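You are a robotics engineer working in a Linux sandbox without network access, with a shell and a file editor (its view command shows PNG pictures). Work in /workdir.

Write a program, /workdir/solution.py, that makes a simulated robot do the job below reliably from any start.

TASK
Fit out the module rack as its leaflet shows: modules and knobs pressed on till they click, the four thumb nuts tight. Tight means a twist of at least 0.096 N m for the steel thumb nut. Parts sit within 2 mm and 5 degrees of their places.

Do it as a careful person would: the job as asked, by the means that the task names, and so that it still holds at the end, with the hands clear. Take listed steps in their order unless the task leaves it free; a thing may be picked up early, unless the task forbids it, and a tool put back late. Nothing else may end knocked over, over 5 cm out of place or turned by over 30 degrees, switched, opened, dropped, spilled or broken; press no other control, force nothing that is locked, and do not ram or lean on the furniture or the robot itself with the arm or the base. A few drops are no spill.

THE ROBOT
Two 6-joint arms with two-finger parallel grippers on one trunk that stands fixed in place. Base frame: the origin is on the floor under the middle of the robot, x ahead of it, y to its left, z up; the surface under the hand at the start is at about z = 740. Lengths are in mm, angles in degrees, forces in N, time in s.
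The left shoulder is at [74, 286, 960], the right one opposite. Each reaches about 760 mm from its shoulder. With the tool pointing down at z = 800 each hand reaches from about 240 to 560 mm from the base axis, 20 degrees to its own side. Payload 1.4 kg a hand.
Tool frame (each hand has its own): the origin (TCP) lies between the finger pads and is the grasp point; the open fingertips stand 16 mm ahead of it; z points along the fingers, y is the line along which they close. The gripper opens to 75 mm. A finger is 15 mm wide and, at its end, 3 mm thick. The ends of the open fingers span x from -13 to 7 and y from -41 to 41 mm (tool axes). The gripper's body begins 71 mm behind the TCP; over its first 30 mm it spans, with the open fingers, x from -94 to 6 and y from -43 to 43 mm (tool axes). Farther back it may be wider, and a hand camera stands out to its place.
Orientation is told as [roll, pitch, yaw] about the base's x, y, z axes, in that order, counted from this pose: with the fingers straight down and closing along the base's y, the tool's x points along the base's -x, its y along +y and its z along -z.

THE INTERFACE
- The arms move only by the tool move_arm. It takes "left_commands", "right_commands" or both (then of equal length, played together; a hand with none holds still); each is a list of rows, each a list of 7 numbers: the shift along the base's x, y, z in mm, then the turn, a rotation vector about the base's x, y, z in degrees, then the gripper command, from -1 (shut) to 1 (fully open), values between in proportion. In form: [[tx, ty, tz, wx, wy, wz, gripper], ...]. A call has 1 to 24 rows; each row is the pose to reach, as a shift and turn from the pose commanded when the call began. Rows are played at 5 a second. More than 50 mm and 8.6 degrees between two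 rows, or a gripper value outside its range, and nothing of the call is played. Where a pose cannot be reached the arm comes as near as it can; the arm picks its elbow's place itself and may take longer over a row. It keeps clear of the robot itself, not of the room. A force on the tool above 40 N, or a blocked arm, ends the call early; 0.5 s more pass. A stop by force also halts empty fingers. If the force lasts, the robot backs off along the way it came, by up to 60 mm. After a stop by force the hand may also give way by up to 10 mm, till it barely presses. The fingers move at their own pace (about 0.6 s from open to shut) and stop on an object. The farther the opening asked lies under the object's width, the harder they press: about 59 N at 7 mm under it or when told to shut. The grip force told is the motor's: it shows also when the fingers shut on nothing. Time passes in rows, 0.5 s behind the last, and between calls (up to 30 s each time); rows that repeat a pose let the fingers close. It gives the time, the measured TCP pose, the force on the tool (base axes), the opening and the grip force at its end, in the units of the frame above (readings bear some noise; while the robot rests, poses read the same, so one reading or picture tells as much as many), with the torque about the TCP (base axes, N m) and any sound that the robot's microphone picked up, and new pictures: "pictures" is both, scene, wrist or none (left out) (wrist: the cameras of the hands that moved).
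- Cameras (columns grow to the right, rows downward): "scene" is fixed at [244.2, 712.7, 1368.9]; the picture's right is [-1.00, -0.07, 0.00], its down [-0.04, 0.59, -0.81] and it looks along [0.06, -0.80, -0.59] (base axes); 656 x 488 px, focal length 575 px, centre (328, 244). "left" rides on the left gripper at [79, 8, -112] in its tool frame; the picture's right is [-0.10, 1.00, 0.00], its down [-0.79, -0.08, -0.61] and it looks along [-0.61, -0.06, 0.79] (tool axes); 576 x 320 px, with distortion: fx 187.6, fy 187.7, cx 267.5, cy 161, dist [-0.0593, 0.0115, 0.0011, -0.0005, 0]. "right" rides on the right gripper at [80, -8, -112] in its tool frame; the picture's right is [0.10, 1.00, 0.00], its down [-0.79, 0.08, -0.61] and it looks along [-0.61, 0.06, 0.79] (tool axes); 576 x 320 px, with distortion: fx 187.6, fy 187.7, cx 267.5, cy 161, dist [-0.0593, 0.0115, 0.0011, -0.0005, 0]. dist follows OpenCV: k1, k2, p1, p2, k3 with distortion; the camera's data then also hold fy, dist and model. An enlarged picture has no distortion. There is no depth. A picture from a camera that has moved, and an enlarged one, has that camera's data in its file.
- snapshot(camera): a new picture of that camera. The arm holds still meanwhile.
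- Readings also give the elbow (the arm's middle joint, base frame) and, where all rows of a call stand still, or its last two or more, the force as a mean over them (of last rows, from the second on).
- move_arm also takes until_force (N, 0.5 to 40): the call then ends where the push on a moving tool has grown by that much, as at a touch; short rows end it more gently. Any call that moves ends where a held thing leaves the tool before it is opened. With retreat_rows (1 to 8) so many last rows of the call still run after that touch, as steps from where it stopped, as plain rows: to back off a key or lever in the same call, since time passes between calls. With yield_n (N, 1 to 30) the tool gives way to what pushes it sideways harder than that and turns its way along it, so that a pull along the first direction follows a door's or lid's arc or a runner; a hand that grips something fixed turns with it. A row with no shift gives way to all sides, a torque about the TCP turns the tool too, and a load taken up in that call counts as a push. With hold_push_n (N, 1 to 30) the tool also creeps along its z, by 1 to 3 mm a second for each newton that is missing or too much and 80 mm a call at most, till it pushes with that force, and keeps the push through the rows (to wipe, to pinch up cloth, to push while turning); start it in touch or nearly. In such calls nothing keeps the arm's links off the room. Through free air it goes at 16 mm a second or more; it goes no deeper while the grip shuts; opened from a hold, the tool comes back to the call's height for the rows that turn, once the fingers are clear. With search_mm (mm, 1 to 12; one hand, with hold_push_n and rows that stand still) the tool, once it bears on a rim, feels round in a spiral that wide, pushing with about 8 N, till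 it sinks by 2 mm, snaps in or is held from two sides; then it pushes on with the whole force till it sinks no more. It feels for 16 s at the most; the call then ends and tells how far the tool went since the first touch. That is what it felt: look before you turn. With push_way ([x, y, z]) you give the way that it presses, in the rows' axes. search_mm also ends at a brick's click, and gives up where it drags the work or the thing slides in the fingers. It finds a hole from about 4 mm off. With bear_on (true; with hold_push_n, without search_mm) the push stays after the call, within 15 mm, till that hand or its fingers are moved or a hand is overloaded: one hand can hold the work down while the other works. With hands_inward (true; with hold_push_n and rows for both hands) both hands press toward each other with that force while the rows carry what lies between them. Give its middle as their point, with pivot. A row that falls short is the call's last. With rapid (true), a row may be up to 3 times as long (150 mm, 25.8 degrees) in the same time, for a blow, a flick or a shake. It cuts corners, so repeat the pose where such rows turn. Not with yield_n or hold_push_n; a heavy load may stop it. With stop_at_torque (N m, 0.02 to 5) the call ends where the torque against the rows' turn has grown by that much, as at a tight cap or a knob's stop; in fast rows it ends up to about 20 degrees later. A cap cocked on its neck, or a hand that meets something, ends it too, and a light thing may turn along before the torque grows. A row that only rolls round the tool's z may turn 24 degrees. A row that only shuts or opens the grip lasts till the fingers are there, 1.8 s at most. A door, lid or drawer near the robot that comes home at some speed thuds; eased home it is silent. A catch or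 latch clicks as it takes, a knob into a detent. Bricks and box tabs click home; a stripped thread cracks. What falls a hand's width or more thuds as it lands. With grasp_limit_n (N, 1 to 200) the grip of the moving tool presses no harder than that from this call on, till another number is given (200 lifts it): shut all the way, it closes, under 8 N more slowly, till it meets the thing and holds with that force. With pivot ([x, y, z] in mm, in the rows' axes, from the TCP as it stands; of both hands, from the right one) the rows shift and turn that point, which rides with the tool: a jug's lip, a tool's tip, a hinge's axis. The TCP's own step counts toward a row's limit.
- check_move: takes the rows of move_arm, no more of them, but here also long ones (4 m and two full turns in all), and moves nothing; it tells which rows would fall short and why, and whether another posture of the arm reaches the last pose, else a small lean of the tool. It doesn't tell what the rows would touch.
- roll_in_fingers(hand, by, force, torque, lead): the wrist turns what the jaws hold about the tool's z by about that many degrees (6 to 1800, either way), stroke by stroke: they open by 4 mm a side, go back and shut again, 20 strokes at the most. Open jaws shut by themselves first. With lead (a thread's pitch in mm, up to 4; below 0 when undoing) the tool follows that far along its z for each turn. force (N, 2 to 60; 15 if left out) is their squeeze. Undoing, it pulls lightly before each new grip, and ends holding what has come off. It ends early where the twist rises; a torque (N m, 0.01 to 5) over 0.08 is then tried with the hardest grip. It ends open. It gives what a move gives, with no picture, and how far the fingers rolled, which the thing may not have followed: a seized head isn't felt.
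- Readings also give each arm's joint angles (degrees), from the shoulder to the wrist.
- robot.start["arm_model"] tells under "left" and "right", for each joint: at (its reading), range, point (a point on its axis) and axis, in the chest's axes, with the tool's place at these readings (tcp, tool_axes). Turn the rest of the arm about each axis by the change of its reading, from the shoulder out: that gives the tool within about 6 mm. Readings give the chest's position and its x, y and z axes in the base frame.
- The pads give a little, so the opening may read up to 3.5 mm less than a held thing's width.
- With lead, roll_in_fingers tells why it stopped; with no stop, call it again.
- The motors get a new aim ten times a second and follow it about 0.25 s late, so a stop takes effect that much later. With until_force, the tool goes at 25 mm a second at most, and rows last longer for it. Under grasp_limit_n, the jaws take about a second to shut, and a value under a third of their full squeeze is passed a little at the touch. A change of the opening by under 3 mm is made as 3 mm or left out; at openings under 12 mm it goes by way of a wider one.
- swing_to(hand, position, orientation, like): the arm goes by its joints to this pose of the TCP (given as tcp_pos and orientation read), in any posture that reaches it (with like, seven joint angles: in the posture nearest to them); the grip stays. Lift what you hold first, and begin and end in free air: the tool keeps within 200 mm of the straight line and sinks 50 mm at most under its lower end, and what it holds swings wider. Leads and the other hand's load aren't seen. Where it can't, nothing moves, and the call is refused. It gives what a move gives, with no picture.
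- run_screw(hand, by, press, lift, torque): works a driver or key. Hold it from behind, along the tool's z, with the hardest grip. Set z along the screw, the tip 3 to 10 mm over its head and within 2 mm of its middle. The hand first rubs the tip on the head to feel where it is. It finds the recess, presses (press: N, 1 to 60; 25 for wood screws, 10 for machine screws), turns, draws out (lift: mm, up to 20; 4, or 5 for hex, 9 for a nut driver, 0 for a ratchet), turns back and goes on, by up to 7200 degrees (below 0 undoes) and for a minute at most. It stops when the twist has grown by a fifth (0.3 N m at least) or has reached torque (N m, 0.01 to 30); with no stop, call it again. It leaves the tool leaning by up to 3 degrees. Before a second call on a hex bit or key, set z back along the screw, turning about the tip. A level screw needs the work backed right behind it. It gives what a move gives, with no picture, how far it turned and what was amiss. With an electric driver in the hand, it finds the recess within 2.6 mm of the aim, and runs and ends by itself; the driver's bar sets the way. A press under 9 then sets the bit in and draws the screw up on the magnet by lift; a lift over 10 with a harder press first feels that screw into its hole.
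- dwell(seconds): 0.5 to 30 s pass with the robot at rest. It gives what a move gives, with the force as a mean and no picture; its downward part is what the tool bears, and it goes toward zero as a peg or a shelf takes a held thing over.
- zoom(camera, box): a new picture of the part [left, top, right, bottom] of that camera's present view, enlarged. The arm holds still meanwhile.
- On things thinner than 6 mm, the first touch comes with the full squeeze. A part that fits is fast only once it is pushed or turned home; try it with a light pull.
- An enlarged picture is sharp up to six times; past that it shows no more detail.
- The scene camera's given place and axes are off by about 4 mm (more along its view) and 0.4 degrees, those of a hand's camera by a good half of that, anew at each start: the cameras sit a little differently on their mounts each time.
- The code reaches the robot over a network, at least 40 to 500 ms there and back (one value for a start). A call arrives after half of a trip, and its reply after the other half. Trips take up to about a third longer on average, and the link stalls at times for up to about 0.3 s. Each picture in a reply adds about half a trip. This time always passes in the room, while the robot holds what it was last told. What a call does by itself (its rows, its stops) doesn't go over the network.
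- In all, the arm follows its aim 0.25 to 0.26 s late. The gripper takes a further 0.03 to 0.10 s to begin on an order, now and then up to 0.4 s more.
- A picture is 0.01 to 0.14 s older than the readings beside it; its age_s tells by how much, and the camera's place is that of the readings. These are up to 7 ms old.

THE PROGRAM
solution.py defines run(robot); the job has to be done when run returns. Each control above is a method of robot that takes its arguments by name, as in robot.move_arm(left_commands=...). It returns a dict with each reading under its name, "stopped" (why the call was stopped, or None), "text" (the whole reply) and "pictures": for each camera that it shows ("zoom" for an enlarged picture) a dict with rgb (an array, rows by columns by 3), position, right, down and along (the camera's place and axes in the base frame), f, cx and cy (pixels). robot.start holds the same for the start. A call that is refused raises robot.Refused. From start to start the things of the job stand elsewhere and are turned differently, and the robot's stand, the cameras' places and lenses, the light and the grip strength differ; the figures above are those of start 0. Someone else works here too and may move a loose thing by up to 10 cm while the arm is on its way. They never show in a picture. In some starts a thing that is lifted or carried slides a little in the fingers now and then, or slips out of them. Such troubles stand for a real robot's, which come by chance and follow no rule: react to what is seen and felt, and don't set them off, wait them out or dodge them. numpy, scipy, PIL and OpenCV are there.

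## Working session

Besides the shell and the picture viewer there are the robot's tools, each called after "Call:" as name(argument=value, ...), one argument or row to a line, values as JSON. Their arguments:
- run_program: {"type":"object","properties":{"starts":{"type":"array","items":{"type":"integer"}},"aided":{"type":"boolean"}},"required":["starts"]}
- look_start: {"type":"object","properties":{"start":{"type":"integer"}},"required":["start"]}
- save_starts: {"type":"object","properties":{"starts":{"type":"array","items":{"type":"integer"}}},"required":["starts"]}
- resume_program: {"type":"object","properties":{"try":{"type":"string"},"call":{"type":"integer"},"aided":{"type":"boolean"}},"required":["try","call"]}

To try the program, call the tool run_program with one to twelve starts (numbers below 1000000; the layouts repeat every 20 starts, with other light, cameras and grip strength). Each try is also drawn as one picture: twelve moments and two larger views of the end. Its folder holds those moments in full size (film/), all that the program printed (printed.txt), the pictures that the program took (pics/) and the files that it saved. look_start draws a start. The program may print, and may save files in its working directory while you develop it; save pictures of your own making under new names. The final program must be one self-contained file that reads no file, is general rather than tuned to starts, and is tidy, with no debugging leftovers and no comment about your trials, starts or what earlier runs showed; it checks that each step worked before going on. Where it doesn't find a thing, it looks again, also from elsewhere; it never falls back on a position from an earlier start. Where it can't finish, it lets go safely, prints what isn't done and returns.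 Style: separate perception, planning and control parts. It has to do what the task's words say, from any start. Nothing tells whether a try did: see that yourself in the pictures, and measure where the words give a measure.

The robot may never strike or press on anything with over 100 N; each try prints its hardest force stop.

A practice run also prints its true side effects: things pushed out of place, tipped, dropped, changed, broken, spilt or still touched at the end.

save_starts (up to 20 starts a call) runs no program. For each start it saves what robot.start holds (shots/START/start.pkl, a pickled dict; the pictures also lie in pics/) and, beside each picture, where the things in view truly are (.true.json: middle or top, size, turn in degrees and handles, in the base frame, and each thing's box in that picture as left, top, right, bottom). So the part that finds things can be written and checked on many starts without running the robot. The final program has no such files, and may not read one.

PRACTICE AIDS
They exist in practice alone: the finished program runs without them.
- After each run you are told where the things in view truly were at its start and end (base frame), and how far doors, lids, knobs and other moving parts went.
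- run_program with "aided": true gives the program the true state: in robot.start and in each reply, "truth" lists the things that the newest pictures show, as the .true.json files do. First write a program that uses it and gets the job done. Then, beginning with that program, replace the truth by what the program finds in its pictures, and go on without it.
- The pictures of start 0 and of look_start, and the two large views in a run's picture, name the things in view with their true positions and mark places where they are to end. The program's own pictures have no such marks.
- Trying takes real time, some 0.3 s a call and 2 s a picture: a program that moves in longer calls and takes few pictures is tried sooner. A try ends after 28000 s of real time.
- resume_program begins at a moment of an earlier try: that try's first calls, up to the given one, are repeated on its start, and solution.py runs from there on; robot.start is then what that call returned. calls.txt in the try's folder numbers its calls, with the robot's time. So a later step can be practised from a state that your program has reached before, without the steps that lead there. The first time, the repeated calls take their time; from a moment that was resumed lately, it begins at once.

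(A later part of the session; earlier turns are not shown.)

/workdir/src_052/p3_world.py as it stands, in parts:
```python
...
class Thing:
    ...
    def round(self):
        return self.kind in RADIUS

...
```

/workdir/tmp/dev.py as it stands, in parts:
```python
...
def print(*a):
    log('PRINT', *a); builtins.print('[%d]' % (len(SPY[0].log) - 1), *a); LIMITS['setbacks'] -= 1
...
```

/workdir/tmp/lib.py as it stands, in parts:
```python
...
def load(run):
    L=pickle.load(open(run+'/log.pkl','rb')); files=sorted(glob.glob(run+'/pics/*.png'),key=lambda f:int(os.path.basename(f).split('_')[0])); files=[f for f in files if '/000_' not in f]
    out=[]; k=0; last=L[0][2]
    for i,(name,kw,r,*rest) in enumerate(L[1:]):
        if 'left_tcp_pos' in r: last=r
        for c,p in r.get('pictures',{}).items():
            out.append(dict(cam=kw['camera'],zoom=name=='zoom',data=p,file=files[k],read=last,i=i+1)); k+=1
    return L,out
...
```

Call:
run_program(
  starts=[500,501,503,504,505,506,508,510,511,513,514,517],
)

```text
start 500: the program ran to its end; ended at 2391 s after 989 calls; force stops 0; side effects: none; picture: runs/052_start500/film.png
truly, at the start (base frame, mm): red module middle [383.0, -290.0, 770.0], turned -109.0 degrees; large red knob middle [284.0, -206.0, 758.0], turned -75.0 degrees; small red knob middle [214.0, 119.0, 758.0], turned 132.0 degrees; steel thumb nut middle [256.0, 156.0, 756.0], turned -63.0 degrees; blue module middle [421.0, 140.0, 786.0], turned -90.0 degrees; large blue knob middle [297.0, 147.0, 758.0], turned 65.0 degrees; small blue knob middle [283.0, -324.0, 758.0], turned 140.0 degrees; steel thumb nut middle [253.0, 78.0, 756.0], turned -112.0 degrees; yellow module middle [421.0, -200.0, 786.0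], turned -90.0 degrees; large yellow knob middle [288.0, -104.0, 758.0], turned 164.0 degrees; small yellow knob middle [291.0, -27.0, 758.0], turned -56.0 degrees; steel thumb nut middle [235.0, -85.0, 756.0], turned -152.0 degrees; green module middle [455.0, 242.0, 770.0], turned -28.0 degrees; large green knob middle [282.0, -271.0, 758.0], turned 132.0 degrees; small green knob middle [170.0, 267.0, 748.0], turned 85.0 degrees; steel thumb nut middle [226.0, -209.0, 756.0], turned 110.0 degrees
truly, at the end (base frame, mm): red module middle [411.0, 33.0, 799.0], turned -90.0 degrees; small red knob middle [457.0, 33.0, 826.0], turned 179.0 degrees; steel thumb nut middle [351.0, 33.0, 822.0], turned 26.0 degrees; blue module middle [411.0, -9.0, 799.0], turned -90.0 degrees; large blue knob middle [385.0, -9.0, 826.0], turned -3.0 degrees; steel thumb nut middle [351.0, -9.0, 822.0], turned -60.0 degrees; yellow module middle [411.0, -51.0, 799.0], turned -90.0 degrees; large yellow knob middle [385.0, -51.0, 826.0], turned 31.0 degrees; small yellow knob middle [457.0, -51.0, 826.0], turned -27.0 degrees; steel thumb nut middle [351.0, -51.0, 822.0], turned -77.0 degrees; green module middle [411.0, -93.0, 799.0], turned -90.0 degrees; large green knob middle [385.0, -93.0, 826.0], turned -141.0 degrees; small green knob middle [457.0, -93.0, 826.0], turned -123.0 degrees; steel thumb nut middle [351.0, -93.0, 822.0], turned 46.0 degrees; tape tray middle [254.0, 425.0, 765.0], turned -90.0 degrees; cassette middle [406.0, 415.0, 775.0], turned -180.0 degrees
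Setback: the right arm stopped: stopped in row 7 (right hand): the held thing left the tool; the commanded pose is now the measured one.
The rack is fitted out.

start 501: the program ran to its end; ended at 2001 s after 859 calls; force stops 0; side effects: none; picture: runs/052_start501/film.png
truly, at the start (base frame, mm): red module middle [471.0, -225.0, 786.0], turned -90.0 degrees; large red knob middle [356.0, -131.0, 758.0], turned 89.0 degrees; small red knob middle [311.0, -109.0, 758.0], turned 4.0 degrees; steel thumb nut middle [261.0, -27.0, 756.0], turned 92.0 degrees; blue module middle [471.0, 190.0, 786.0], turned -90.0 degrees; large blue knob middle [283.0, 202.0, 758.0], turned -172.0 degrees; small blue knob middle [342.0, -205.0, 758.0], turned 13.0 degrees; steel thumb nut middle [420.0, 143.0, 756.0], turned -105.0 degrees; yellow module middle [471.0, -150.0, 786.0], turned -90.0 degrees; large yellow knob middle [308.0, -17.0, 758.0], turned 152.0 degrees; small yellow knob middle [419.0, -102.0, 758.0], turned -37.0 degrees; steel thumb nut middle [358.0, -25.0, 756.0], turned -121.0 degrees; green module middle [471.0, 265.0, 786.0], turned -90.0 degrees; large green knob middle [224.0, -140.0, 753.0], turned -50.0 degrees; small green knob middle [388.0, 335.0, 758.0], turned 6.0 degrees; steel thumb nut middle [324.0, -168.0, 756.0], turned -155.0 degrees
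truly, at the end (base frame, mm): red module middle [461.0, 83.0, 799.0], turned -90.0 degrees; large red knob middle [435.0, 83.0, 826.0], turned 53.0 degrees; small red knob middle [507.0, 83.0, 826.0], turned 35.0 degrees; steel thumb nut middle [401.0, -1.0, 822.0], turned -142.0 degrees; blue module middle [461.0, 41.0, 799.0], turned -90.0 degrees; large blue knob middle [435.0, 41.0, 826.0], turned 122.0 degrees; small blue knob middle [507.0, 41.0, 826.0], turned 16.0 degrees; steel thumb nut middle [401.0, 83.0, 822.0], turned -110.0 degrees; yellow module middle [461.0, -1.0, 799.0], turned -90.0 degrees; large yellow knob middle [435.0, -1.0, 826.0], turned 107.0 degrees; small yellow knob middle [507.0, -1.0, 826.0], turned -116.0 degrees; steel thumb nut middle [401.0, 41.0, 822.0], turned -6.0 degrees; green module middle [461.0, -43.0, 799.0], turned -90.0 degrees; large green knob middle [435.0, -43.0, 826.0], turned -48.0 degrees; small green knob middle [507.0, -43.0, 826.0], turned -26.0 degrees; steel thumb nut middle [401.0, -43.0, 822.0], turned 150.0 degrees
Setback: the thumb nut is not as it was last seen.
The rack is fitted out.

start 503: the program ran to its end; ended at 1966 s after 933 calls; force stops 0; side effects: none; picture: runs/052_start503/film.png
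truly, at the start (base frame, mm): red module middle [473.0, -200.0, 770.0], turned -91.0 degrees; large red knob middle [303.0, 123.0, 758.0], turned -69.0 degrees; small red knob middle [231.0, 204.0, 758.0], turned -97.0 degrees; steel thumb nut middle [513.0, 160.0, 756.0], turned 35.0 degrees; blue module middle [421.0, 240.0, 786.0], turned -90.0 degrees; large blue knob middle [236.0, 270.0, 758.0], turned 90.0 degrees; small blue knob middle [205.0, -115.0, 758.0], turned 167.0 degrees; steel thumb nut middle [306.0, -112.0, 756.0], turned -105.0 degrees; yellow module middle [421.0, -100.0, 786.0], turned -90.0 degrees; large yellow knob middle [418.0, 196.0, 758.0], turned -93.0 degrees; small yellow knob middle [265.0, 219.0, 758.0], turned 148.0 degrees; steel thumb nut middle [209.0, 1.0, 756.0], turned -99.0 degrees; green module middle [304.0, 323.0, 770.0], turned 5.0 degrees; large green knob middle [279.0, -215.0, 758.0], turned 99.0 degrees; small green knob middle [459.0, 355.0, 758.0], turned -52.0 degrees; steel thumb nut middle [314.0, 77.0, 756.0], turned -78.0 degrees
truly, at the end (base frame, mm): red module middle [411.0, 133.0, 799.0], turned -90.0 degrees; large red knob middle [385.0, 133.0, 826.0], turned 68.0 degrees; small red knob middle [457.0, 133.0, 826.0], turned -119.0 degrees; blue module middle [411.0, 91.0, 799.0], turned -90.0 degrees; large blue knob middle [385.0, 91.0, 826.0], turned 163.0 degrees; steel thumb nut middle [351.0, 49.0, 822.0], turned -106.0 degrees; yellow module middle [411.0, 49.0, 799.0], turned -90.0 degrees; large yellow knob middle [385.0, 49.0, 826.0], turned -166.0 degrees; small yellow knob middle [457.0, 49.0, 826.0], turned -156.0 degrees; steel thumb nut middle [351.0, 91.0, 822.0], turned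 -34.0 degrees; green module middle [411.0, 7.0, 799.0], turned -90.0 degrees; small green knob middle [457.0, 7.0, 826.0], turned -87.0 degrees; steel thumb nut middle [351.0, 133.0, 822.0], turned 56.0 degrees; tape tray middle [254.0, 525.0, 765.0], turned -90.0 degrees; folded teal t-shirt middle [365.0, -429.0, 769.0], turned -89.0 degrees; folded teal t-shirt middle [382.0, -424.0, 749.0], turned -91.0 degrees
Setback: the thumb nut is not as it was last seen.
Setback: the thumb nut is not as it was last seen.
The rack is fitted out.

start 504: the program ran to its end; ended at 3273 s after 1338 calls; force stops 6, the hardest at 47 N; side effects: none; picture: runs/052_start504/film.png
truly, at the start (base frame, mm): red module middle [571.0, -225.0, 786.0], turned -90.0 degrees; large red knob middle [445.0, -172.0, 758.0], turned 114.0 degrees; small red knob middle [430.0, -34.0, 758.0], turned 125.0 degrees; steel thumb nut middle [394.0, 180.0, 756.0], turned -87.0 degrees; blue module middle [571.0, 190.0, 786.0], turned -90.0 degrees; large blue knob middle [384.0, 82.0, 758.0], turned -121.0 degrees; small blue knob middle [320.0, -240.0, 748.0], turned 91.0 degrees; steel thumb nut middle [387.0, 27.0, 756.0], turned 92.0 degrees; yellow module middle [571.0, -150.0, 786.0], turned -90.0 degrees; large yellow knob middle [440.0, 122.0, 758.0], turned 11.0 degrees; small yellow knob middle [453.0, 45.0, 758.0], turned -110.0 degrees; steel thumb nut middle [647.0, -104.0, 756.0], turned -43.0 degrees; green module middle [518.0, 259.0, 770.0], turned 104.0 degrees; large green knob middle [326.0, -129.0, 753.0], turned 72.0 degrees; small green knob middle [339.0, 139.0, 758.0], turned 25.0 degrees; steel thumb nut middle [588.0, -105.0, 756.0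], turned 31.0 degrees
truly, at the end (base frame, mm): red module middle [446.0, 6.0, 813.0], turned -153.0 degrees; large red knob middle [446.0, -173.0, 758.0], turned 114.0 degrees; steel thumb nut middle [397.0, 179.0, 756.0], turned -104.0 degrees; blue module middle [409.0, -13.0, 807.0], turned -153.0 degrees; large blue knob middle [389.0, 79.0, 758.0], turned -119.0 degrees; small blue knob middle [320.0, -240.0, 748.0], turned 91.0 degrees; steel thumb nut middle [416.0, 60.0, 830.0], turned -12.0 degrees; yellow module middle [371.0, -31.0, 802.0], turned -153.0 degrees; large yellow knob middle [420.0, 127.0, 758.0], turned 8.0 degrees; green module middle [334.0, -50.0, 796.0], turned -153.0 degrees; large green knob middle [317.0, -127.0, 748.0], turned 75.0 degrees; steel thumb nut middle [379.0, 42.0, 824.0], turned 110.0 degrees; tape tray middle [404.0, 475.0, 765.0], turned -90.0 degrees; folded teal t-shirt middle [515.0, -479.0, 769.0], turned -89.0 degrees
n the tool passed its limit at 44 N (the readings are from after the stop); the commanded pose is now the measured one.
Setback: the left arm stopped: stopped in row 9 (left hand): the force on the tool passed its limit at 45 N (the readings are from after the stop); the commanded pose is now the measured one.
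Setback: the left arm does not reach that pose.
Setback: the left arm stopped: stopped in row 14 (left hand): the force on the tool passed its limit at 40 N (the readings are from after the stop); the commanded pose is now the measured one.
Setback: the left hand does not see the rack.
Setback: the left hand does not see the rack.
Setback: the left hand does not see the rack.
Setback: the left hand does not see the rack.
Setback: the left hand does not see the rack.
Setback: the left hand does not see the rack.
Setback: the left hand does not see the rack.
Setback: the left hand does not see the rack.
Setback: the left hand does not see the rack.
Setback: the left hand does not see the rack.
Setback: the left hand does not see the rack.
Setback: the left hand does not see the rack.
Setback: the left hand does not see the rack.
Setback: the left hand does not see the rack.
Setback: the left hand does not see the rack.
Setback: the left hand does not see the rack.
Setback: the left hand does not see the rack.
Setback: the left hand does not see the rack.
Setback: the left hand does not see the rack.
Setback: the left hand does not see the rack.
Setback: the left hand does not see the rack.
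Setback: the left hand does not see the rack.
Setback: the left hand does not see the rack.
Setback: the left hand does not see the rack.
Setback: the left hand does not see the rack.
Setback: the left hand does not see the rack.
Setback: the left hand does not see the rack.
Setback: the left hand does not see the rack.
Setback: the left hand does not see the rack.
Setback: the left hand does not see the rack.
Setback: the left hand does not see the rack.
Setback: the left hand does not see the rack.
Setback: the left hand does not see the rack.
Setback: the left hand does not see the rack.
Setback: the left hand does not see the rack.
Setback: the left hand does not see the rack.
Setback: the left hand does not see the rack.
Setback: the left hand does not see the rack.
Setback: the left hand does not see the rack.
Not done: nut (yellow), nut (green), large (red), large (blue), large (yellow), large (green), small (red), small (blue), small (yellow), small (green).

start 505: the program ran to its end; ended at 2033 s after 922 calls; force stops 0; side effects: none; picture: runs/052_start505/film.png
truly, at the start (base frame, mm): red module middle [521.0, -225.0, 786.0], turned -90.0 degrees; large red knob middle [404.0, 86.0, 758.0], turned -73.0 degrees; small red knob middle [442.0, 141.0, 758.0], turned 112.0 degrees; steel thumb nut middle [318.0, 150.0, 756.0], turned 23.0 degrees; blue module middle [521.0, 190.0, 786.0], turned -90.0 degrees; large blue knob middle [400.0, 195.0, 758.0], turned -71.0 degrees; small blue knob middle [388.0, -251.0, 758.0], turned -154.0 degrees; steel thumb nut middle [332.0, 19.0, 756.0], turned -167.0 degrees; yellow module middle [521.0, -150.0, 786.0], turned -90.0 degrees; large yellow knob middle [314.0, -27.0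, 758.0], turned 30.0 degrees; small yellow knob middle [382.0, -29.0, 758.0], turned 97.0 degrees; steel thumb nut middle [384.0, -77.0, 756.0], turned -105.0 degrees; green module middle [419.0, 276.0, 770.0], turned 98.0 degrees; large green knob middle [321.0, -231.0, 758.0], turned 33.0 degrees; small green knob middle [461.0, 339.0, 758.0], turned -49.0 degrees; steel thumb nut middle [404.0, 16.0, 756.0], turned 42.0 degrees
truly, at the end (base frame, mm): red module middle [511.0, 83.0, 799.0], turned -90.0 degrees; large red knob middle [485.0, 83.0, 826.0], turned -78.0 degrees; small red knob middle [557.0, 83.0, 826.0], turned 157.0 degrees; steel thumb nut middle [451.0, 83.0, 822.0], turned 71.0 degrees; blue module middle [511.0, 41.0, 799.0], turned -90.0 degrees; large blue knob middle [485.0, 41.0, 826.0], turned 47.0 degrees; small blue knob middle [557.0, 41.0, 826.0], turned -132.0 degrees; steel thumb nut middle [451.0, 41.0, 822.0], turned 149.0 degrees; yellow module middle [511.0, -1.0, 799.0], turned -90.0 degrees; large yellow knob middle [485.0, -1.0, 826.0], turned 40.0 degrees; small yellow knob middle [557.0, -1.0, 826.0], turned 44.0 degrees; steel thumb nut middle [451.0, -43.0, 822.0], turned -135.0 degrees; green module middle [511.0, -43.0, 799.0], turned -90.0 degrees; large green knob middle [485.0, -43.0, 826.0], turned -16.0 degrees; small green knob middle [557.0, -43.0, 826.0], turned -78.0 degrees; steel thumb nut middle [451.0, -1.0, 822.0], turned 37.0 degrees
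Setback: the right arm stopped: stopped in row 8 (right hand): the held thing left the tool; the commanded pose is now the measured one.
Setback: the right arm stopped: stopped in row 5 (right hand): the held thing left the tool; the commanded pose is now the measured one.
The rack is fitted out.

start 506: the program ran to its end; ended at 2312 s after 971 calls; force stops 0; side effects: none; picture: runs/052_start506/film.png
truly, at the start (base frame, mm): red module middle [399.0, -254.0, 770.0], turned -96.0 degrees; large red knob middle [266.0, -3.0, 758.0], turned -103.0 degrees; small red knob middle [359.0, -50.0, 758.0], turned 47.0 degrees; steel thumb nut middle [257.0, 89.0, 756.0], turned -78.0 degrees; blue module middle [469.0, 216.0, 770.0], turned 22.0 degrees; large blue knob middle [277.0, 129.0, 758.0], turned -82.0 degrees; small blue knob middle [248.0, -137.0, 758.0], turned -57.0 degrees; steel thumb nut middle [565.0, -72.0, 756.0], turned -21.0 degrees; yellow module middle [471.0, -150.0, 786.0], turned -90.0 degrees; large yellow knob middle [304.0, 172.0, 758.0], turned -177.0 degrees; small yellow knob middle [351.0, -100.0, 758.0], turned -35.0 degrees; steel thumb nut middle [374.0, -157.0, 756.0], turned -21.0 degrees; green module middle [357.0, 290.0, 770.0], turned -174.0 degrees; large green knob middle [240.0, -206.0, 758.0], turned -175.0 degrees; small green knob middle [559.0, 308.0, 758.0], turned 51.0 degrees; steel thumb nut middle [470.0, -101.0, 756.0], turned 7.0 degrees
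truly, at the end (base frame, mm): red module middle [461.0, 83.0, 799.0], turned -90.0 degrees; large red knob middle [435.0, 83.0, 826.0], turned 21.0 degrees; small red knob middle [507.0, 83.0, 826.0], turned 71.0 degrees; steel thumb nut middle [401.0, 83.0, 822.0], turned -50.0 degrees; blue module middle [461.0, 41.0, 799.0], turned -90.0 degrees; large blue knob middle [435.0, 41.0, 826.0], turned -139.0 degrees; small blue knob middle [507.0, 41.0, 826.0], turned -18.0 degrees; steel thumb nut middle [401.0, 41.0, 822.0], turned 57.0 degrees; yellow module middle [461.0, -1.0, 799.0], turned -90.0 degrees; large yellow knob middle [435.0, -1.0, 826.0], turned 120.0 degrees; small yellow knob middle [507.0, -1.0, 826.0], turned -12.0 degrees; steel thumb nut middle [401.0, -43.0, 822.0], turned -63.0 degrees; green module middle [461.0, -43.0, 799.0], turned -90.0 degrees; large green knob middle [435.0, -43.0, 826.0], turned -98.0 degrees; small green knob middle [507.0, -43.0, 826.0], turned -32.0 degrees; steel thumb nut middle [401.0, -1.0, 822.0], turned 24.0 degrees
Setback: the right arm stopped: stopped in row 5 (right hand): the held thing left the tool; the commanded pose is now the measured one.
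The rack is fitted out.

start 508: the program ran to its end; ended at 1928 s after 922 calls; force stops 0; side effects: none; picture: runs/052_start508/film.png
truly, at the start (base frame, mm): red module middle [471.0, -125.0, 786.0], turned -90.0 degrees; large red knob middle [272.0, 99.0, 758.0], turned 11.0 degrees; small red knob middle [261.0, 217.0, 758.0], turned 54.0 degrees; steel thumb nut middle [341.0, 310.0, 756.0], turned 29.0 degrees; blue module middle [471.0, 290.0, 786.0], turned -90.0 degrees; large blue knob middle [279.0, 53.0, 758.0], turned -139.0 degrees; small blue knob middle [245.0, -27.0, 758.0], turned 87.0 degrees; steel thumb nut middle [407.0, 247.0, 756.0], turned 85.0 degrees; yellow module middle [390.0, -53.0, 770.0], turned -92.0 degrees; large yellow knob middle [325.0, 204.0, 758.0], turned 79.0 degrees; small yellow knob middle [273.0, 138.0, 758.0], turned -39.0 degrees; steel thumb nut middle [311.0, 108.0, 756.0], turned 8.0 degrees; green module middle [400.0, 373.0, 770.0], turned -83.0 degrees; large green knob middle [459.0, -173.0, 758.0], turned 20.0 degrees; small green knob middle [429.0, 448.0, 748.0], turned -167.0 degrees; steel thumb nut middle [524.0, -45.0, 756.0], turned -138.0 degrees
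truly, at the end (base frame, mm): red module middle [461.0, 183.0, 799.0], turned -90.0 degrees; large red knob middle [435.0, 183.0, 826.0], turned 93.0 degrees; small red knob middle [507.0, 183.0, 826.0], turned -6.0 degrees; steel thumb nut middle [401.0, 183.0, 822.0], turned 40.0 degrees; blue module middle [461.0, 141.0, 799.0], turned -90.0 degrees; large blue knob middle [435.0, 141.0, 826.0], turned -83.0 degrees; small blue knob middle [507.0, 141.0, 826.0], turned 57.0 degrees; steel thumb nut middle [401.0, 141.0, 822.0], turned -10.0 degrees; yellow module middle [461.0, 99.0, 799.0], turned -90.0 degrees; large yellow knob middle [435.0, 99.0, 826.0], turned -163.0 degrees; small yellow knob middle [507.0, 99.0, 826.0], turned 39.0 degrees; steel thumb nut middle [401.0, 99.0, 822.0], turned -45.0 degrees; green module middle [461.0, 57.0, 799.0], turned -90.0 degrees; large green knob middle [435.0, 57.0, 826.0], turned -48.0 degrees; small green knob middle [507.0, 57.0, 826.0], turned 128.0 degrees; steel thumb nut middle [401.0, 57.0, 822.0], turned -85.0 degrees
The rack is fitted out.

start 510: the program ran to its end; ended at 2086 s after 956 calls; force stops 0; side effects: none; picture: runs/052_start510/film.png
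truly, at the start (base frame, mm): red module middle [571.0, -275.0, 786.0], turned -90.0 degrees; large red knob middle [375.0, 129.0, 758.0], turned -85.0 degrees; small red knob middle [454.0, 151.0, 758.0], turned 30.0 degrees; steel thumb nut middle [389.0, 81.0, 756.0], turned -147.0 degrees; blue module middle [571.0, 140.0, 786.0], turned -90.0 degrees; large blue knob middle [461.0, 106.0, 758.0], turned -139.0 degrees; small blue knob middle [310.0, -63.0, 748.0], turned 90.0 degrees; steel thumb nut middle [427.0, -29.0, 756.0], turned -102.0 degrees; yellow module middle [571.0, -200.0, 786.0], turned -90.0 degrees; large yellow knob middle [427.0, 18.0, 758.0], turned 66.0 degrees; small yellow knob middle [437.0, -74.0, 758.0], turned -120.0 degrees; steel thumb nut middle [520.0, 94.0, 756.0], turned -164.0 degrees; green module middle [502.0, 236.0, 770.0], turned 92.0 degrees; large green knob middle [311.0, -279.0, 751.0], turned -85.0 degrees; small green knob middle [356.0, 286.0, 758.0], turned -115.0 degrees; steel thumb nut middle [448.0, -188.0, 756.0], turned 78.0 degrees
truly, at the end (base frame, mm): red module middle [561.0, 33.0, 799.0], turned -90.0 degrees; large red knob middle [535.0, 33.0, 826.0], turned 7.0 degrees; small red knob middle [607.0, 33.0, 826.0], turned 104.0 degrees; steel thumb nut middle [501.0, -9.0, 822.0], turned -145.0 degrees; blue module middle [561.0, -9.0, 799.0], turned -90.0 degrees; large blue knob middle [535.0, -9.0, 826.0], turned -83.0 degrees; small blue knob middle [607.0, -9.0, 826.0], turned 87.0 degrees; steel thumb nut middle [501.0, -51.0, 822.0], turned 10.0 degrees; yellow module middle [561.0, -51.0, 799.0], turned -90.0 degrees; large yellow knob middle [535.0, -51.0, 826.0], turned 0.0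 degrees; small yellow knob middle [607.0, -51.0, 826.0], turned -67.0 degrees; steel thumb nut middle [501.0, 33.0, 822.0], turned -76.0 degrees; green module middle [561.0, -93.0, 799.0], turned -90.0 degrees; large green knob middle [535.0, -93.0, 826.0], turned 103.0 degrees; small green knob middle [607.0, -93.0, 826.0], turned -127.0 degrees; steel thumb nut middle [501.0, -93.0, 822.0], turned 90.0 degrees
The rack is fitted out.

start 511: the program ran to its end; ended at 2260 s after 985 calls; force stops 0; side effects: none; picture: runs/052_start511/film.png
truly, at the start (base frame, mm): red module middle [521.0, -325.0, 786.0], turned -90.0 degrees; large red knob middle [318.0, -180.0, 758.0], turned -84.0 degrees; small red knob middle [613.0, -29.0, 758.0], turned -103.0 degrees; steel thumb nut middle [377.0, -144.0, 756.0], turned -105.0 degrees; blue module middle [521.0, 90.0, 786.0], turned -90.0 degrees; large blue knob middle [428.0, 113.0, 758.0], turned 80.0 degrees; small blue knob middle [298.0, -113.0, 758.0], turned -170.0 degrees; steel thumb nut middle [611.0, 26.0, 756.0], turned 170.0 degrees; yellow module middle [513.0, -223.0, 770.0], turned 85.0 degrees; large yellow knob middle [407.0, -208.0, 758.0], turned 28.0 degrees; small yellow knob middle [359.0, -248.0, 758.0], turned 147.0 degrees; steel thumb nut middle [361.0, 104.0, 756.0], turned -136.0 degrees; green module middle [568.0, 178.0, 770.0], turned 54.0 degrees; large green knob middle [366.0, -303.0, 758.0], turned 96.0 degrees; small green knob middle [271.0, 102.0, 748.0], turned 104.0 degrees; steel thumb nut middle [354.0, 0.0, 756.0], turned -54.0 degrees
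truly, at the end (base frame, mm): red module middle [475.0, -20.0, 799.0], turned -90.0 degrees; large red knob middle [449.0, -20.0, 826.0], turned 167.0 degrees; small red knob middle [521.0, -20.0, 826.0], turned -120.0 degrees; steel thumb nut middle [415.0, -145.0, 822.0], turned -3.0 degrees; blue module middle [475.0, -62.0, 799.0], turned -91.0 degrees; large blue knob middle [449.0, -61.0, 826.0], turned 23.0 degrees; small blue knob middle [521.0, -62.0, 826.0], turned 100.0 degrees; steel thumb nut middle [415.0, -61.0, 822.0], turned -135.0 degrees; yellow module middle [475.0, -104.0, 799.0], turned -90.0 degrees; large yellow knob middle [449.0, -104.0, 826.0], turned 118.0 degrees; small yellow knob middle [521.0, -104.0, 826.0], turned -163.0 degrees; steel thumb nut middle [415.0, -19.0, 822.0], turned -101.0 degrees; green module middle [475.0, -146.0, 799.0], turned -90.0 degrees; large green knob middle [449.0, -146.0, 826.0], turned 83.0 degrees; small green knob middle [521.0, -146.0, 826.0], turned -80.0 degrees; steel thumb nut middle [415.0, -103.0, 822.0], turned 179.0 degrees
The rack is fitted out.

start 513: the program ran to its end; ended at 2462 s after 1183 calls; force stops 0; side effects: none; picture: runs/052_start513/film.png
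truly, at the start (base frame, mm): red module middle [521.0, -225.0, 786.0], turned -90.0 degrees; large red knob middle [406.0, 195.0, 758.0], turned -139.0 degrees; small red knob middle [408.0, 6.0, 758.0], turned -84.0 degrees; steel thumb nut middle [358.0, -1.0, 756.0], turned -5.0 degrees; blue module middle [521.0, 190.0, 786.0], turned -90.0 degrees; large blue knob middle [372.0, -107.0, 758.0], turned -127.0 degrees; small blue knob middle [265.0, -48.0, 748.0], turned -95.0 degrees; steel thumb nut middle [353.0, 131.0, 756.0], turned -26.0 degrees; yellow module middle [543.0, -127.0, 770.0], turned 92.0 degrees; large yellow knob middle [406.0, -154.0, 758.0], turned -108.0 degrees; small yellow knob middle [402.0, 85.0, 758.0], turned -63.0 degrees; green module middle [619.0, 301.0, 770.0], turned -11.0 degrees; large green knob middle [408.0, -208.0, 758.0], turned -124.0 degrees; small green knob middle [397.0, 361.0, 748.0], turned 180.0 degrees; steel thumb nut middle [358.0, 183.0, 756.0], turned 59.0 degrees; grey project board middle [451.0, 20.0, 745.0], turned -90.0 degrees
truly, at the end (base frame, mm): red module middle [474.0, 89.0, 799.0], turned -88.0 degrees; large red knob middle [448.0, 88.0, 826.0], turned 163.0 degrees; small red knob middle [520.0, 90.0, 826.0], turned 119.0 degrees; steel thumb nut middle [417.0, 3.0, 822.0], turned 81.0 degrees; blue module middle [476.0, 47.0, 799.0], turned -88.0 degrees; large blue knob middle [450.0, 46.0, 826.0], turned -43.0 degrees; small blue knob middle [522.0, 48.0, 826.0], turned -145.0 degrees; steel thumb nut middle [416.0, 45.0, 822.0], turned 9.0 degrees; yellow module middle [477.0, 5.0, 799.0], turned -88.0 degrees; large yellow knob middle [451.0, 4.0, 826.0], turned -169.0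 degrees; small yellow knob middle [523.0, 6.0, 826.0], turned -54.0 degrees; steel thumb nut middle [418.0, -39.0, 822.0], turned -79.0 degrees; green module middle [478.0, -37.0, 799.0], turned -88.0 degrees; large green knob middle [452.0, -38.0, 826.0], turned -63.0 degrees; small green knob middle [524.0, -35.0, 826.0], turned -120.0 degrees; steel thumb nut middle [414.0, 87.0, 822.0], turned 137.0 degrees
Setback: something keeps the fingers from the green module.
Setback: the blue small knob has shifted in the fingers.
The rack is fitted out.

start 514: the program ran to its end; ended at 2134 s after 983 calls; force stops 0; side effects: none; picture: runs/052_start514/film.png
truly, at the start (base frame, mm): red module middle [521.0, -175.0, 786.0], turned -90.0 degrees; large red knob middle [339.0, 65.0, 758.0], turned -13.0 degrees; small red knob middle [351.0, 249.0, 758.0], turned 39.0 degrees; blue module middle [549.0, 234.0, 770.0], turned 78.0 degrees; large blue knob middle [400.0, 148.0, 758.0], turned -121.0 degrees; small blue knob middle [401.0, -137.0, 758.0], turned -64.0 degrees; steel thumb nut middle [394.0, 87.0, 756.0], turned -124.0 degrees; yellow module middle [521.0, -100.0, 786.0], turned -90.0 degrees; large yellow knob middle [328.0, 19.0, 758.0], turned 33.0 degrees; small yellow knob middle [314.0, -37.0, 758.0], turned -48.0 degrees; steel thumb nut middle [643.0, -72.0, 746.0], turned 41.0 degrees; green module middle [503.0, 364.0, 770.0], turned -72.0 degrees; large green knob middle [322.0, -139.0, 758.0], turned -61.0 degrees; small green knob middle [293.0, 255.0, 758.0], turned 88.0 degrees; steel thumb nut middle [425.0, -72.0, 756.0], turned 34.0 degrees; grey project board middle [451.0, 70.0, 745.0], turned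 -90.0 degrees
truly, at the end (base frame, mm): red module middle [474.0, 135.0, 799.0], turned -89.0 degrees; large red knob middle [448.0, 135.0, 826.0], turned 132.0 degrees; steel thumb nut middle [414.0, 134.0, 822.0], turned -107.0 degrees; blue module middle [474.0, 93.0, 799.0], turned -89.0 degrees; small blue knob middle [520.0, 93.0, 826.0], turned -36.0 degrees; yellow module middle [474.0, 51.0, 799.0], turned -90.0 degrees; large yellow knob middle [448.0, 51.0, 826.0], turned 7.0 degrees; small yellow knob middle [520.0, 51.0, 826.0], turned -122.0 degrees; steel thumb nut middle [415.0, 8.0, 822.0], turned 144.0 degrees; green module middle [475.0, 9.0, 799.0], turned -89.0 degrees; large green knob middle [449.0, 9.0, 826.0], turned 3.0 degrees; small green knob middle [521.0, 10.0, 826.0], turned -15.0 degrees; tape tray middle [354.0, 525.0, 765.0], turned -90.0 degrees; folded teal t-shirt middle [465.0, -429.0, 769.0], turned -89.0 degrees; folded teal t-shirt middle [482.0, -424.0, 749.0], turned -91.0 degrees; cassette middle [506.0, 455.0, 775.0], turned 177.0 degrees
Setback: the right arm does not reach that pose.
The rack is fitted out.

start 517: the program ran to its end; ended at 2628 s after 1099 calls; force stops 0; side effects: none; picture: runs/052_start517/film.png
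truly, at the start (base frame, mm): red module middle [361.0, -241.0, 770.0], turned 169.0 degrees; large red knob middle [287.0, -128.0, 758.0], turned -78.0 degrees; small red knob middle [396.0, 90.0, 758.0], turned 175.0 degrees; steel thumb nut middle [330.0, 123.0, 756.0], turned 9.0 degrees; blue module middle [471.0, 140.0, 786.0], turned -90.0 degrees; large blue knob middle [257.0, -55.0, 758.0], turned -152.0 degrees; small blue knob middle [444.0, -319.0, 758.0], turned -3.0 degrees; steel thumb nut middle [349.0, -60.0, 756.0], turned -85.0 degrees; yellow module middle [471.0, -200.0, 786.0], turned -90.0 degrees; large yellow knob middle [260.0, 132.0, 758.0], turned -90.0 degrees; small yellow knob middle [583.0, -50.0, 748.0], turned 92.0 degrees; steel thumb nut middle [312.0, -29.0, 756.0], turned 28.0 degrees; green module middle [471.0, 215.0, 786.0], turned -90.0 degrees; large green knob middle [424.0, -249.0, 758.0], turned -170.0 degrees; small green knob middle [515.0, 277.0, 758.0], turned 8.0 degrees; steel thumb nut middle [579.0, -224.0, 749.0], turned 92.0 degrees
truly, at the end (base frame, mm): red module middle [425.0, 38.0, 799.0], turned -89.0 degrees; large red knob middle [399.0, 38.0, 826.0], turned -1.0 degrees; small red knob middle [471.0, 39.0, 826.0], turned -41.0 degrees; steel thumb nut middle [365.0, 37.0, 822.0], turned -36.0 degrees; blue module middle [426.0, -4.0, 799.0], turned -89.0 degrees; large blue knob middle [400.0, -4.0, 826.0], turned 148.0 degrees; small blue knob middle [472.0, -3.0, 826.0], turned -73.0 degrees; steel thumb nut middle [366.0, -47.0, 822.0], turned 175.0 degrees; yellow module middle [426.0, -46.0, 799.0], turned -89.0 degrees; large yellow knob middle [400.0, -46.0, 826.0], turned -159.0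 degrees; small yellow knob middle [472.0, -45.0, 826.0], turned 114.0 degrees; steel thumb nut middle [366.0, -5.0, 822.0], turned 170.0 degrees; green module middle [427.0, -88.0, 799.0], turned -89.0 degrees; large green knob middle [401.0, -89.0, 826.0], turned -166.0 degrees; small green knob middle [473.0, -87.0, 826.0], turned -119.0 degrees; steel thumb nut middle [367.0, -89.0, 822.0], turned -70.0 degrees
Setback: the yellow small knob is not to be seen.
Setback: the left arm stopped: stopped in row 6 (left hand): the held thing left the tool; the commanded pose is now the measured one.
The rack is fitted out.
```

```bash
cd /workdir; grep -v "does not see the rack" runs/052_start504/printed.txt | cut -c1-200; head -c 900 runs/052_start504/calls.txt; echo; grep -n -i "force\|stop\|block" runs/052_start504/calls.txt | cut -c1-220 | tail -20
```

```text
Setback: the left arm stopped: stopped in row 7 (left hand): the held thing left the tool; the commanded pose is now the measured one.
Setback: the left arm stopped: stopped in row 5 (left hand): the held thing left the tool; the commanded pose is now the measured one.
Setback: the left arm stopped: stopped in row 8 (left hand): the arm was blocked; the commanded pose is now the measured one.
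Setback: the left arm stopped: stopped in row 6 (left hand): the force on the tool passed its limit at 44 N (the readings are from after the stop); the commanded pose is now the measured one.
Setback: the left arm stopped: stopped in row 8 (left hand): the force on the tool passed its limit at 47 N (the readings are from after the stop); the commanded pose is now the measured one.
Setback: the left arm stopped: stopped in row 11 (left hand): the force on the tool passed its limit at 42 N (the readings are from after the stop); the commanded pose is now the measured one.
Setback: the left arm stopped: stopped in row 10 (left hand): the force on the tool passed its limit at 44 N (the readings are from after the stop); the commanded pose is now the measured one.
Setback: the left arm stopped: stopped in row 9 (left hand): the force on the tool passed its limit at 45 N (the readings are from after the stop); the commanded pose is now the measured one.
Setback: the left arm does not reach that pose.
Setback: the left arm stopped: stopped in row 14 (left hand): the force on the tool passed its limit at 40 N (the readings are from after the stop); the commanded pose is now the measured one.
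Not done: nut (yellow), nut (green), large (red), large (blue), large (yellow), large (green), small (red), small (blue), small (yellow), small (green).
1 6.2 s move_arm
2 8.8 s move_arm
3 8.9 s snapshot
4 9.3 s zoom
5 12.3 s move_arm
6 12.4 s snapshot
7 12.8 s zoom
8 16.8 s move_arm
9 16.8 s snapshot
10 17.2 s zoom
11 20.4 s move_arm
12 20.5 s snapshot
13 20.9 s zoom
14 26.7 s move_arm
15 28.1 s move_arm
16 32.9 s move_arm
17 33.0 s snapshot
18 33.4 s zoom
19 36.3 s move_arm
20 36.4 s snapshot
21 36.8 s zoom
22 40.6 s move_arm
23 40.7 s snapshot
24 41.1 s zoom
25 45.5 s move_arm
26 45.5 s snapshot
27 45.9 s zoom
28 49.6 s move_arm
29 49.7 s zoom
30 55.1 s move_arm
31 55.2 s zoom
32 59.3 s move_arm
33 59.4 s zoom
34 62.4 s move_arm
35 62.4 s zoom
36 68.2 s move_arm
37 69.2 s move_arm
38 74.7 s move_arm
39 77.1 s move_arm
40 77.1 s zoom
41 93.3 s move_arm
42 94.1 s move_arm
43 94.2 s zoom
44 100.3 s move_arm
45 100.3 s zoom
46 104.1 s move_arm
47 104.1 s zoom
48 112.3 s move_arm
49 112.3 s zoom
50 116.0 s move_arm
51 116.1 s zoom
52 124.0
```

View /workdir/runs/052_start504/film.png

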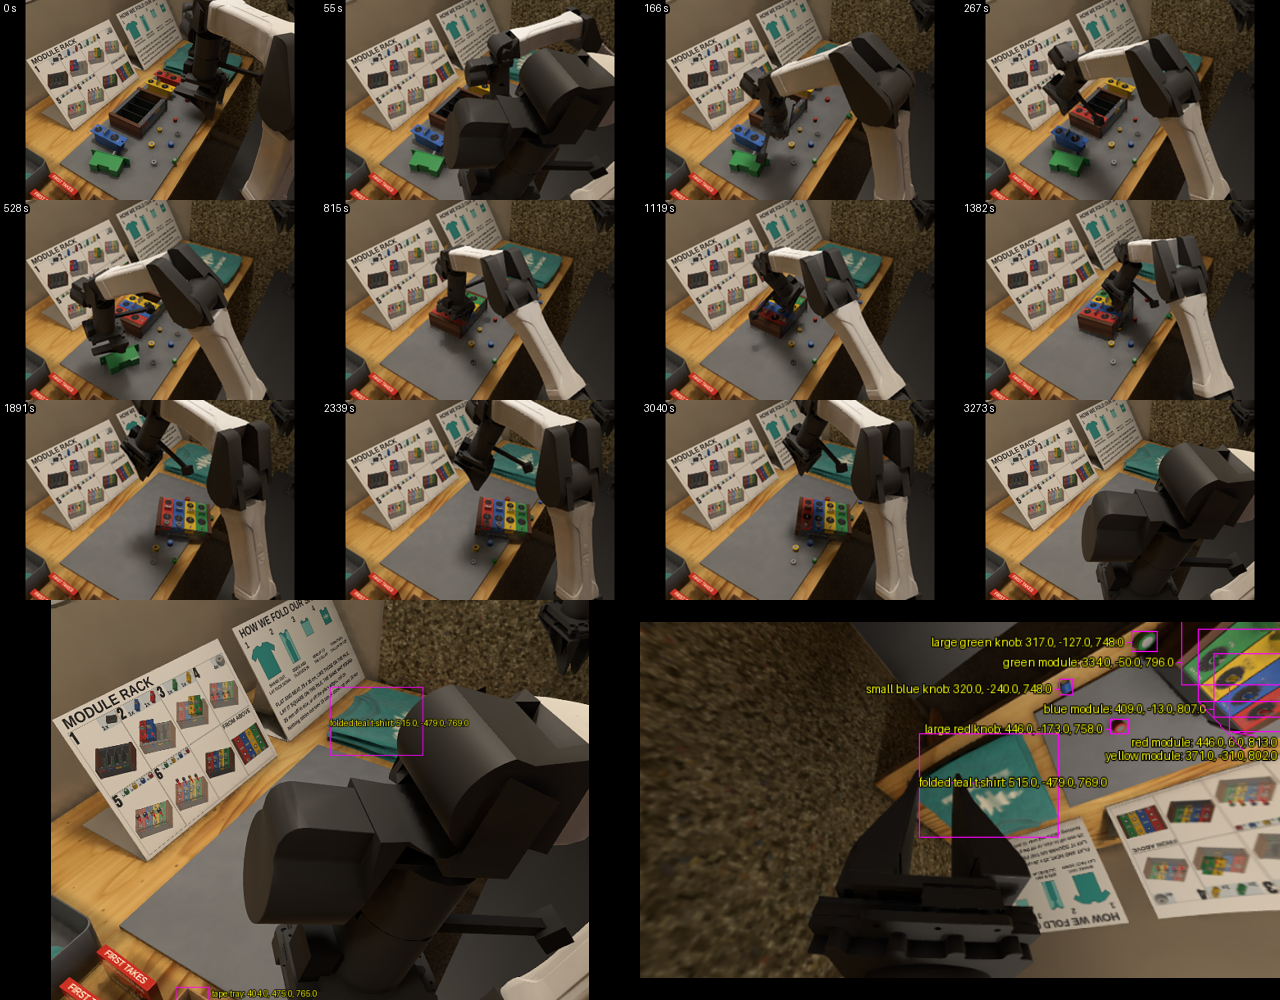

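```bash
cd /workdir && python3 - <<'E'
import glob, os, json
files=[f for f in sorted(glob.glob('runs/052_start504/pics/*.png'),key=lambda f:int(os.path.basename(f).split('_')[0])) if '/000_' not in f]
k=0
for line in open('runs/052_start504/calls.txt'):
    n,t,_,name=line.split()[:4]
    s=''
    if name in('zoom','snapshot'):
        f=files[k]; k+=1
        j=json.load(open(f[:-4]+'.json')); s=os.path.basename(f)+' '+str([round(v) for v in j['position']])+' f%d'%j['f']
    if 1330<float(t)<1620: print(n,t,name,s)
E
cat tmp/mm.py
```

```text
618 1331.4 move_arm 
619 1333.4 move_arm 
620 1335.2 move_arm 
621 1335.2 zoom 678_zoom.png [376, 67, 893] f739
622 1337.8 move_arm 
623 1337.9 zoom 680_zoom.png [375, 67, 900] f739
624 1340.8 move_arm 
625 1343.4 move_arm 
626 1343.4 zoom 683_zoom.png [347, 33, 949] f357
627 1346.4 move_arm 
628 1346.5 zoom 685_zoom.png [348, 31, 920] f740
629 1349.3 move_arm 
630 1349.3 zoom 687_zoom.png [348, 30, 920] f740
631 1352.5 move_arm 
632 1355.5 move_arm 
633 1358.3 move_arm 
634 1361.3 move_arm 
635 1364.3 move_arm 
636 1367.5 move_arm 
637 1370.5 move_arm 
638 1373.5 move_arm 
639 1376.5 move_arm 
640 1379.6 move_arm 
641 1382.3 move_arm 
642 1384.3 move_arm 
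643 1385.1 swing_to 
644 1385.1 zoom 702_zoom.png [352, 25, 921] f739
645 1387.6 move_arm 
646 1390.4 move_arm 
647 1390.5 zoom 705_zoom.png [231, 15, 912] f353
648 1393.5 move_arm 
649 1393.6 zoom 707_zoom.png [226, 20, 896] f738
650 1395.6 move_arm 
651 1397.6 move_arm 
652 1398.4 swing_to 
653 1398.5 zoom 711_zoom.png [230, 18, 902] f739
654 1400.8 move_arm 
655 1404.6 move_arm 
656 1404.7 zoom 714_zoom.png [269, 130, 924] f355
657 1407.0 move_arm 
658 1409.0 move_arm 
659 1409.8 swing_to 
660 1409.8 zoom 718_zoom.png [270, 133, 921] f739
661 1412.5 move_arm 
662 1416.9 move_arm 
663 1417.0 zoom 721_zoom.png [281, -36, 926] f353
664 1420.3 move_arm 
665 1420.3 zoom 723_zoom.png [274, -35, 905] f739
666 1423.3 move_arm 
667 1424.1 swing_to 
668 1424.2 zoom 726_zoom.png [275, -36, 906] f739
669 1430.0 move_arm 
670 1430.8 move_arm 
671 1430.8 zoom 729_zoom.png [311, 63, 932] f355
672 1433.9 move_arm 
673 1436.1 move_arm 
674 1436.9 swing_to 
675 1437.0 zoom 733_zoom.png [305, 65, 924] f739
676 1439.7 move_arm 
677 1444.3 move_arm 
678 1444.4 zoom 736_zoom.png [450, 100, 914] f352
679 1447.6 move_arm 
680 1447.7 zoom 738_zoom.png [442, 101, 894] f739
681 1450.2 move_arm 
682 1452.2 move_arm 
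683 1453.0 swing_to 
684 1453.1 zoom 742_zoom.png [443, 103, 899] f739
685 1455.3 move_arm 
686 1460.7 move_arm 
687 1461.9 move_arm 
688 1462.0 zoom 747_zoom.png [294, 47, 956] f355
689 1463.0 zoom 748_zoom.png [294, 47, 956] f739
690 1468.7 move_arm 
691 1470.5 move_arm 
692 1470.5 zoom 751_zoom.png [437, 40, 961] f353
693 1473.7 move_arm 
694 1473.8 zoom 753_zoom.png [433, 37, 944] f738
695 1477.3 move_arm 
696 1479.5 move_arm 
697 1480.3 swing_to 
698 1480.4 zoom 757_zoom.png [432, 32, 956] f738
699 1482.8 move_arm 
700 1488.2 move_arm 
701 1489.8 move_arm 
702 1489.9 zoom 761_zoom.png [309, 68, 968] f356
703 1493.0 move_arm 
704 1493.0 zoom 763_zoom.png [310, 73, 956] f738
705 1496.8 move_arm 
706 1500.4 move_arm 
707 1501.6 move_arm 
708 1503.2 move_arm 
709 1505.4 move_arm 
710 1507.6 move_arm 
711 1509.6 move_arm 
712 1513.2 move_arm 
713 1513.2 snapshot 772_left.png [419, 219, 1063] f187
714 1522.0 move_arm 
715 1522.0 snapshot 774_left.png [302, 131, 1095] f187
716 1528.3 move_arm 
717 1528.4 snapshot 776_left.png [312, 172, 1089] f187
718 1534.2 move_arm 
719 1534.2 snapshot 779_left.png [310, 147, 1105] f187
720 1540.2 move_arm 
721 1540.2 snapshot 781_left.png [319, 102, 1081] f187
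722 1545.0 move_arm 
723 1545.1 snapshot 783_left.png [355, 165, 1073] f187
724 1549.9 move_arm 
725 1550.0 snapshot 785_left.png [312, 98, 1075] f187
726 1555.2 move_arm 
727 1555.2 snapshot 787_left.png [323, 141, 1098] f187
728 1560.8 move_arm 
729 1560.8 snapshot 789_left.png [344, 193, 1096] f187
730 1568.1 move_arm 
731 1568.2 snapshot 791_left.png [411, 218, 1103] f187
732 1576.5 move_arm 
733 1576.6 snapshot 793_left.png [296, 113, 1064] f187
734 1581.2 move_arm 
735 1581.3 snapshot 795_left.png [283, 80, 1103] f187
736 1586.3 move_arm 
737 1586.3 snapshot 797_left.png [304, 48, 1080] f187
738 1591.7 move_arm 
739 1591.8 snapshot 799_left.png [304, 141, 1081] f187
740 1597.7 move_arm 
741 1597.7 snapshot 801_left.png [324, 116, 1103] f187
742 1603.8 move_arm 
743 1603.9 snapshot 803_left.png [311, 146, 1096] f187
744 1609.7 move_arm 
745 1609.8 snapshot 805_left.png [345, 148, 1100] f187
746 1614.9 move_arm 
747 1615.0 snapshot 807_left.png [334, 108, 1088] f187
import sys, cv2, numpy as np
# mm.py out cols scale files...
out=sys.argv[1]; cols=int(sys.argv[2]); sc=float(sys.argv[3]); fs=sys.argv[4:]
import os
if os.path.exists(out): os.remove(out)
ims=[cv2.imread(f) for f in fs]
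ims=[cv2.resize(i,None,fx=sc,fy=sc,interpolation=cv2.INTER_AREA if sc<1 else cv2.INTER_CUBIC) for i in ims]
H=max(i.shape[0] for i in ims); W=max(i.shape[1] for i in ims)
rows=(len(ims)+cols-1)//cols
M=np.zeros((rows*H,cols*W,3),np.uint8)
for k,i in enumerate(ims):
    r,c=divmod(k,cols); M[r*H:r*H+i.shape[0],c*W:c*W+i.shape[1]]=i
    cv2.putText(M,fs[k].split('/')[-1][:-4],(c*W+3,r*H+12),0,0.4,(0,255,255),1)
cv2.imwrite(out,M)
```

```bash
cd /workdir && P=runs/052_start504/pics; ls $P | grep png | awk -F_ '$1>=668 && $1<=677' | tr '\n' ' '; python3 tmp/mm.py tmp/m1.png 3 0.75 $(for n in $(ls $P | grep png | awk -F_ '$1>=668 && $1<=733'); do echo $P/$n; done | tail -18)
```

```text
669_zoom.png 671_zoom.png 673_zoom.png 
```

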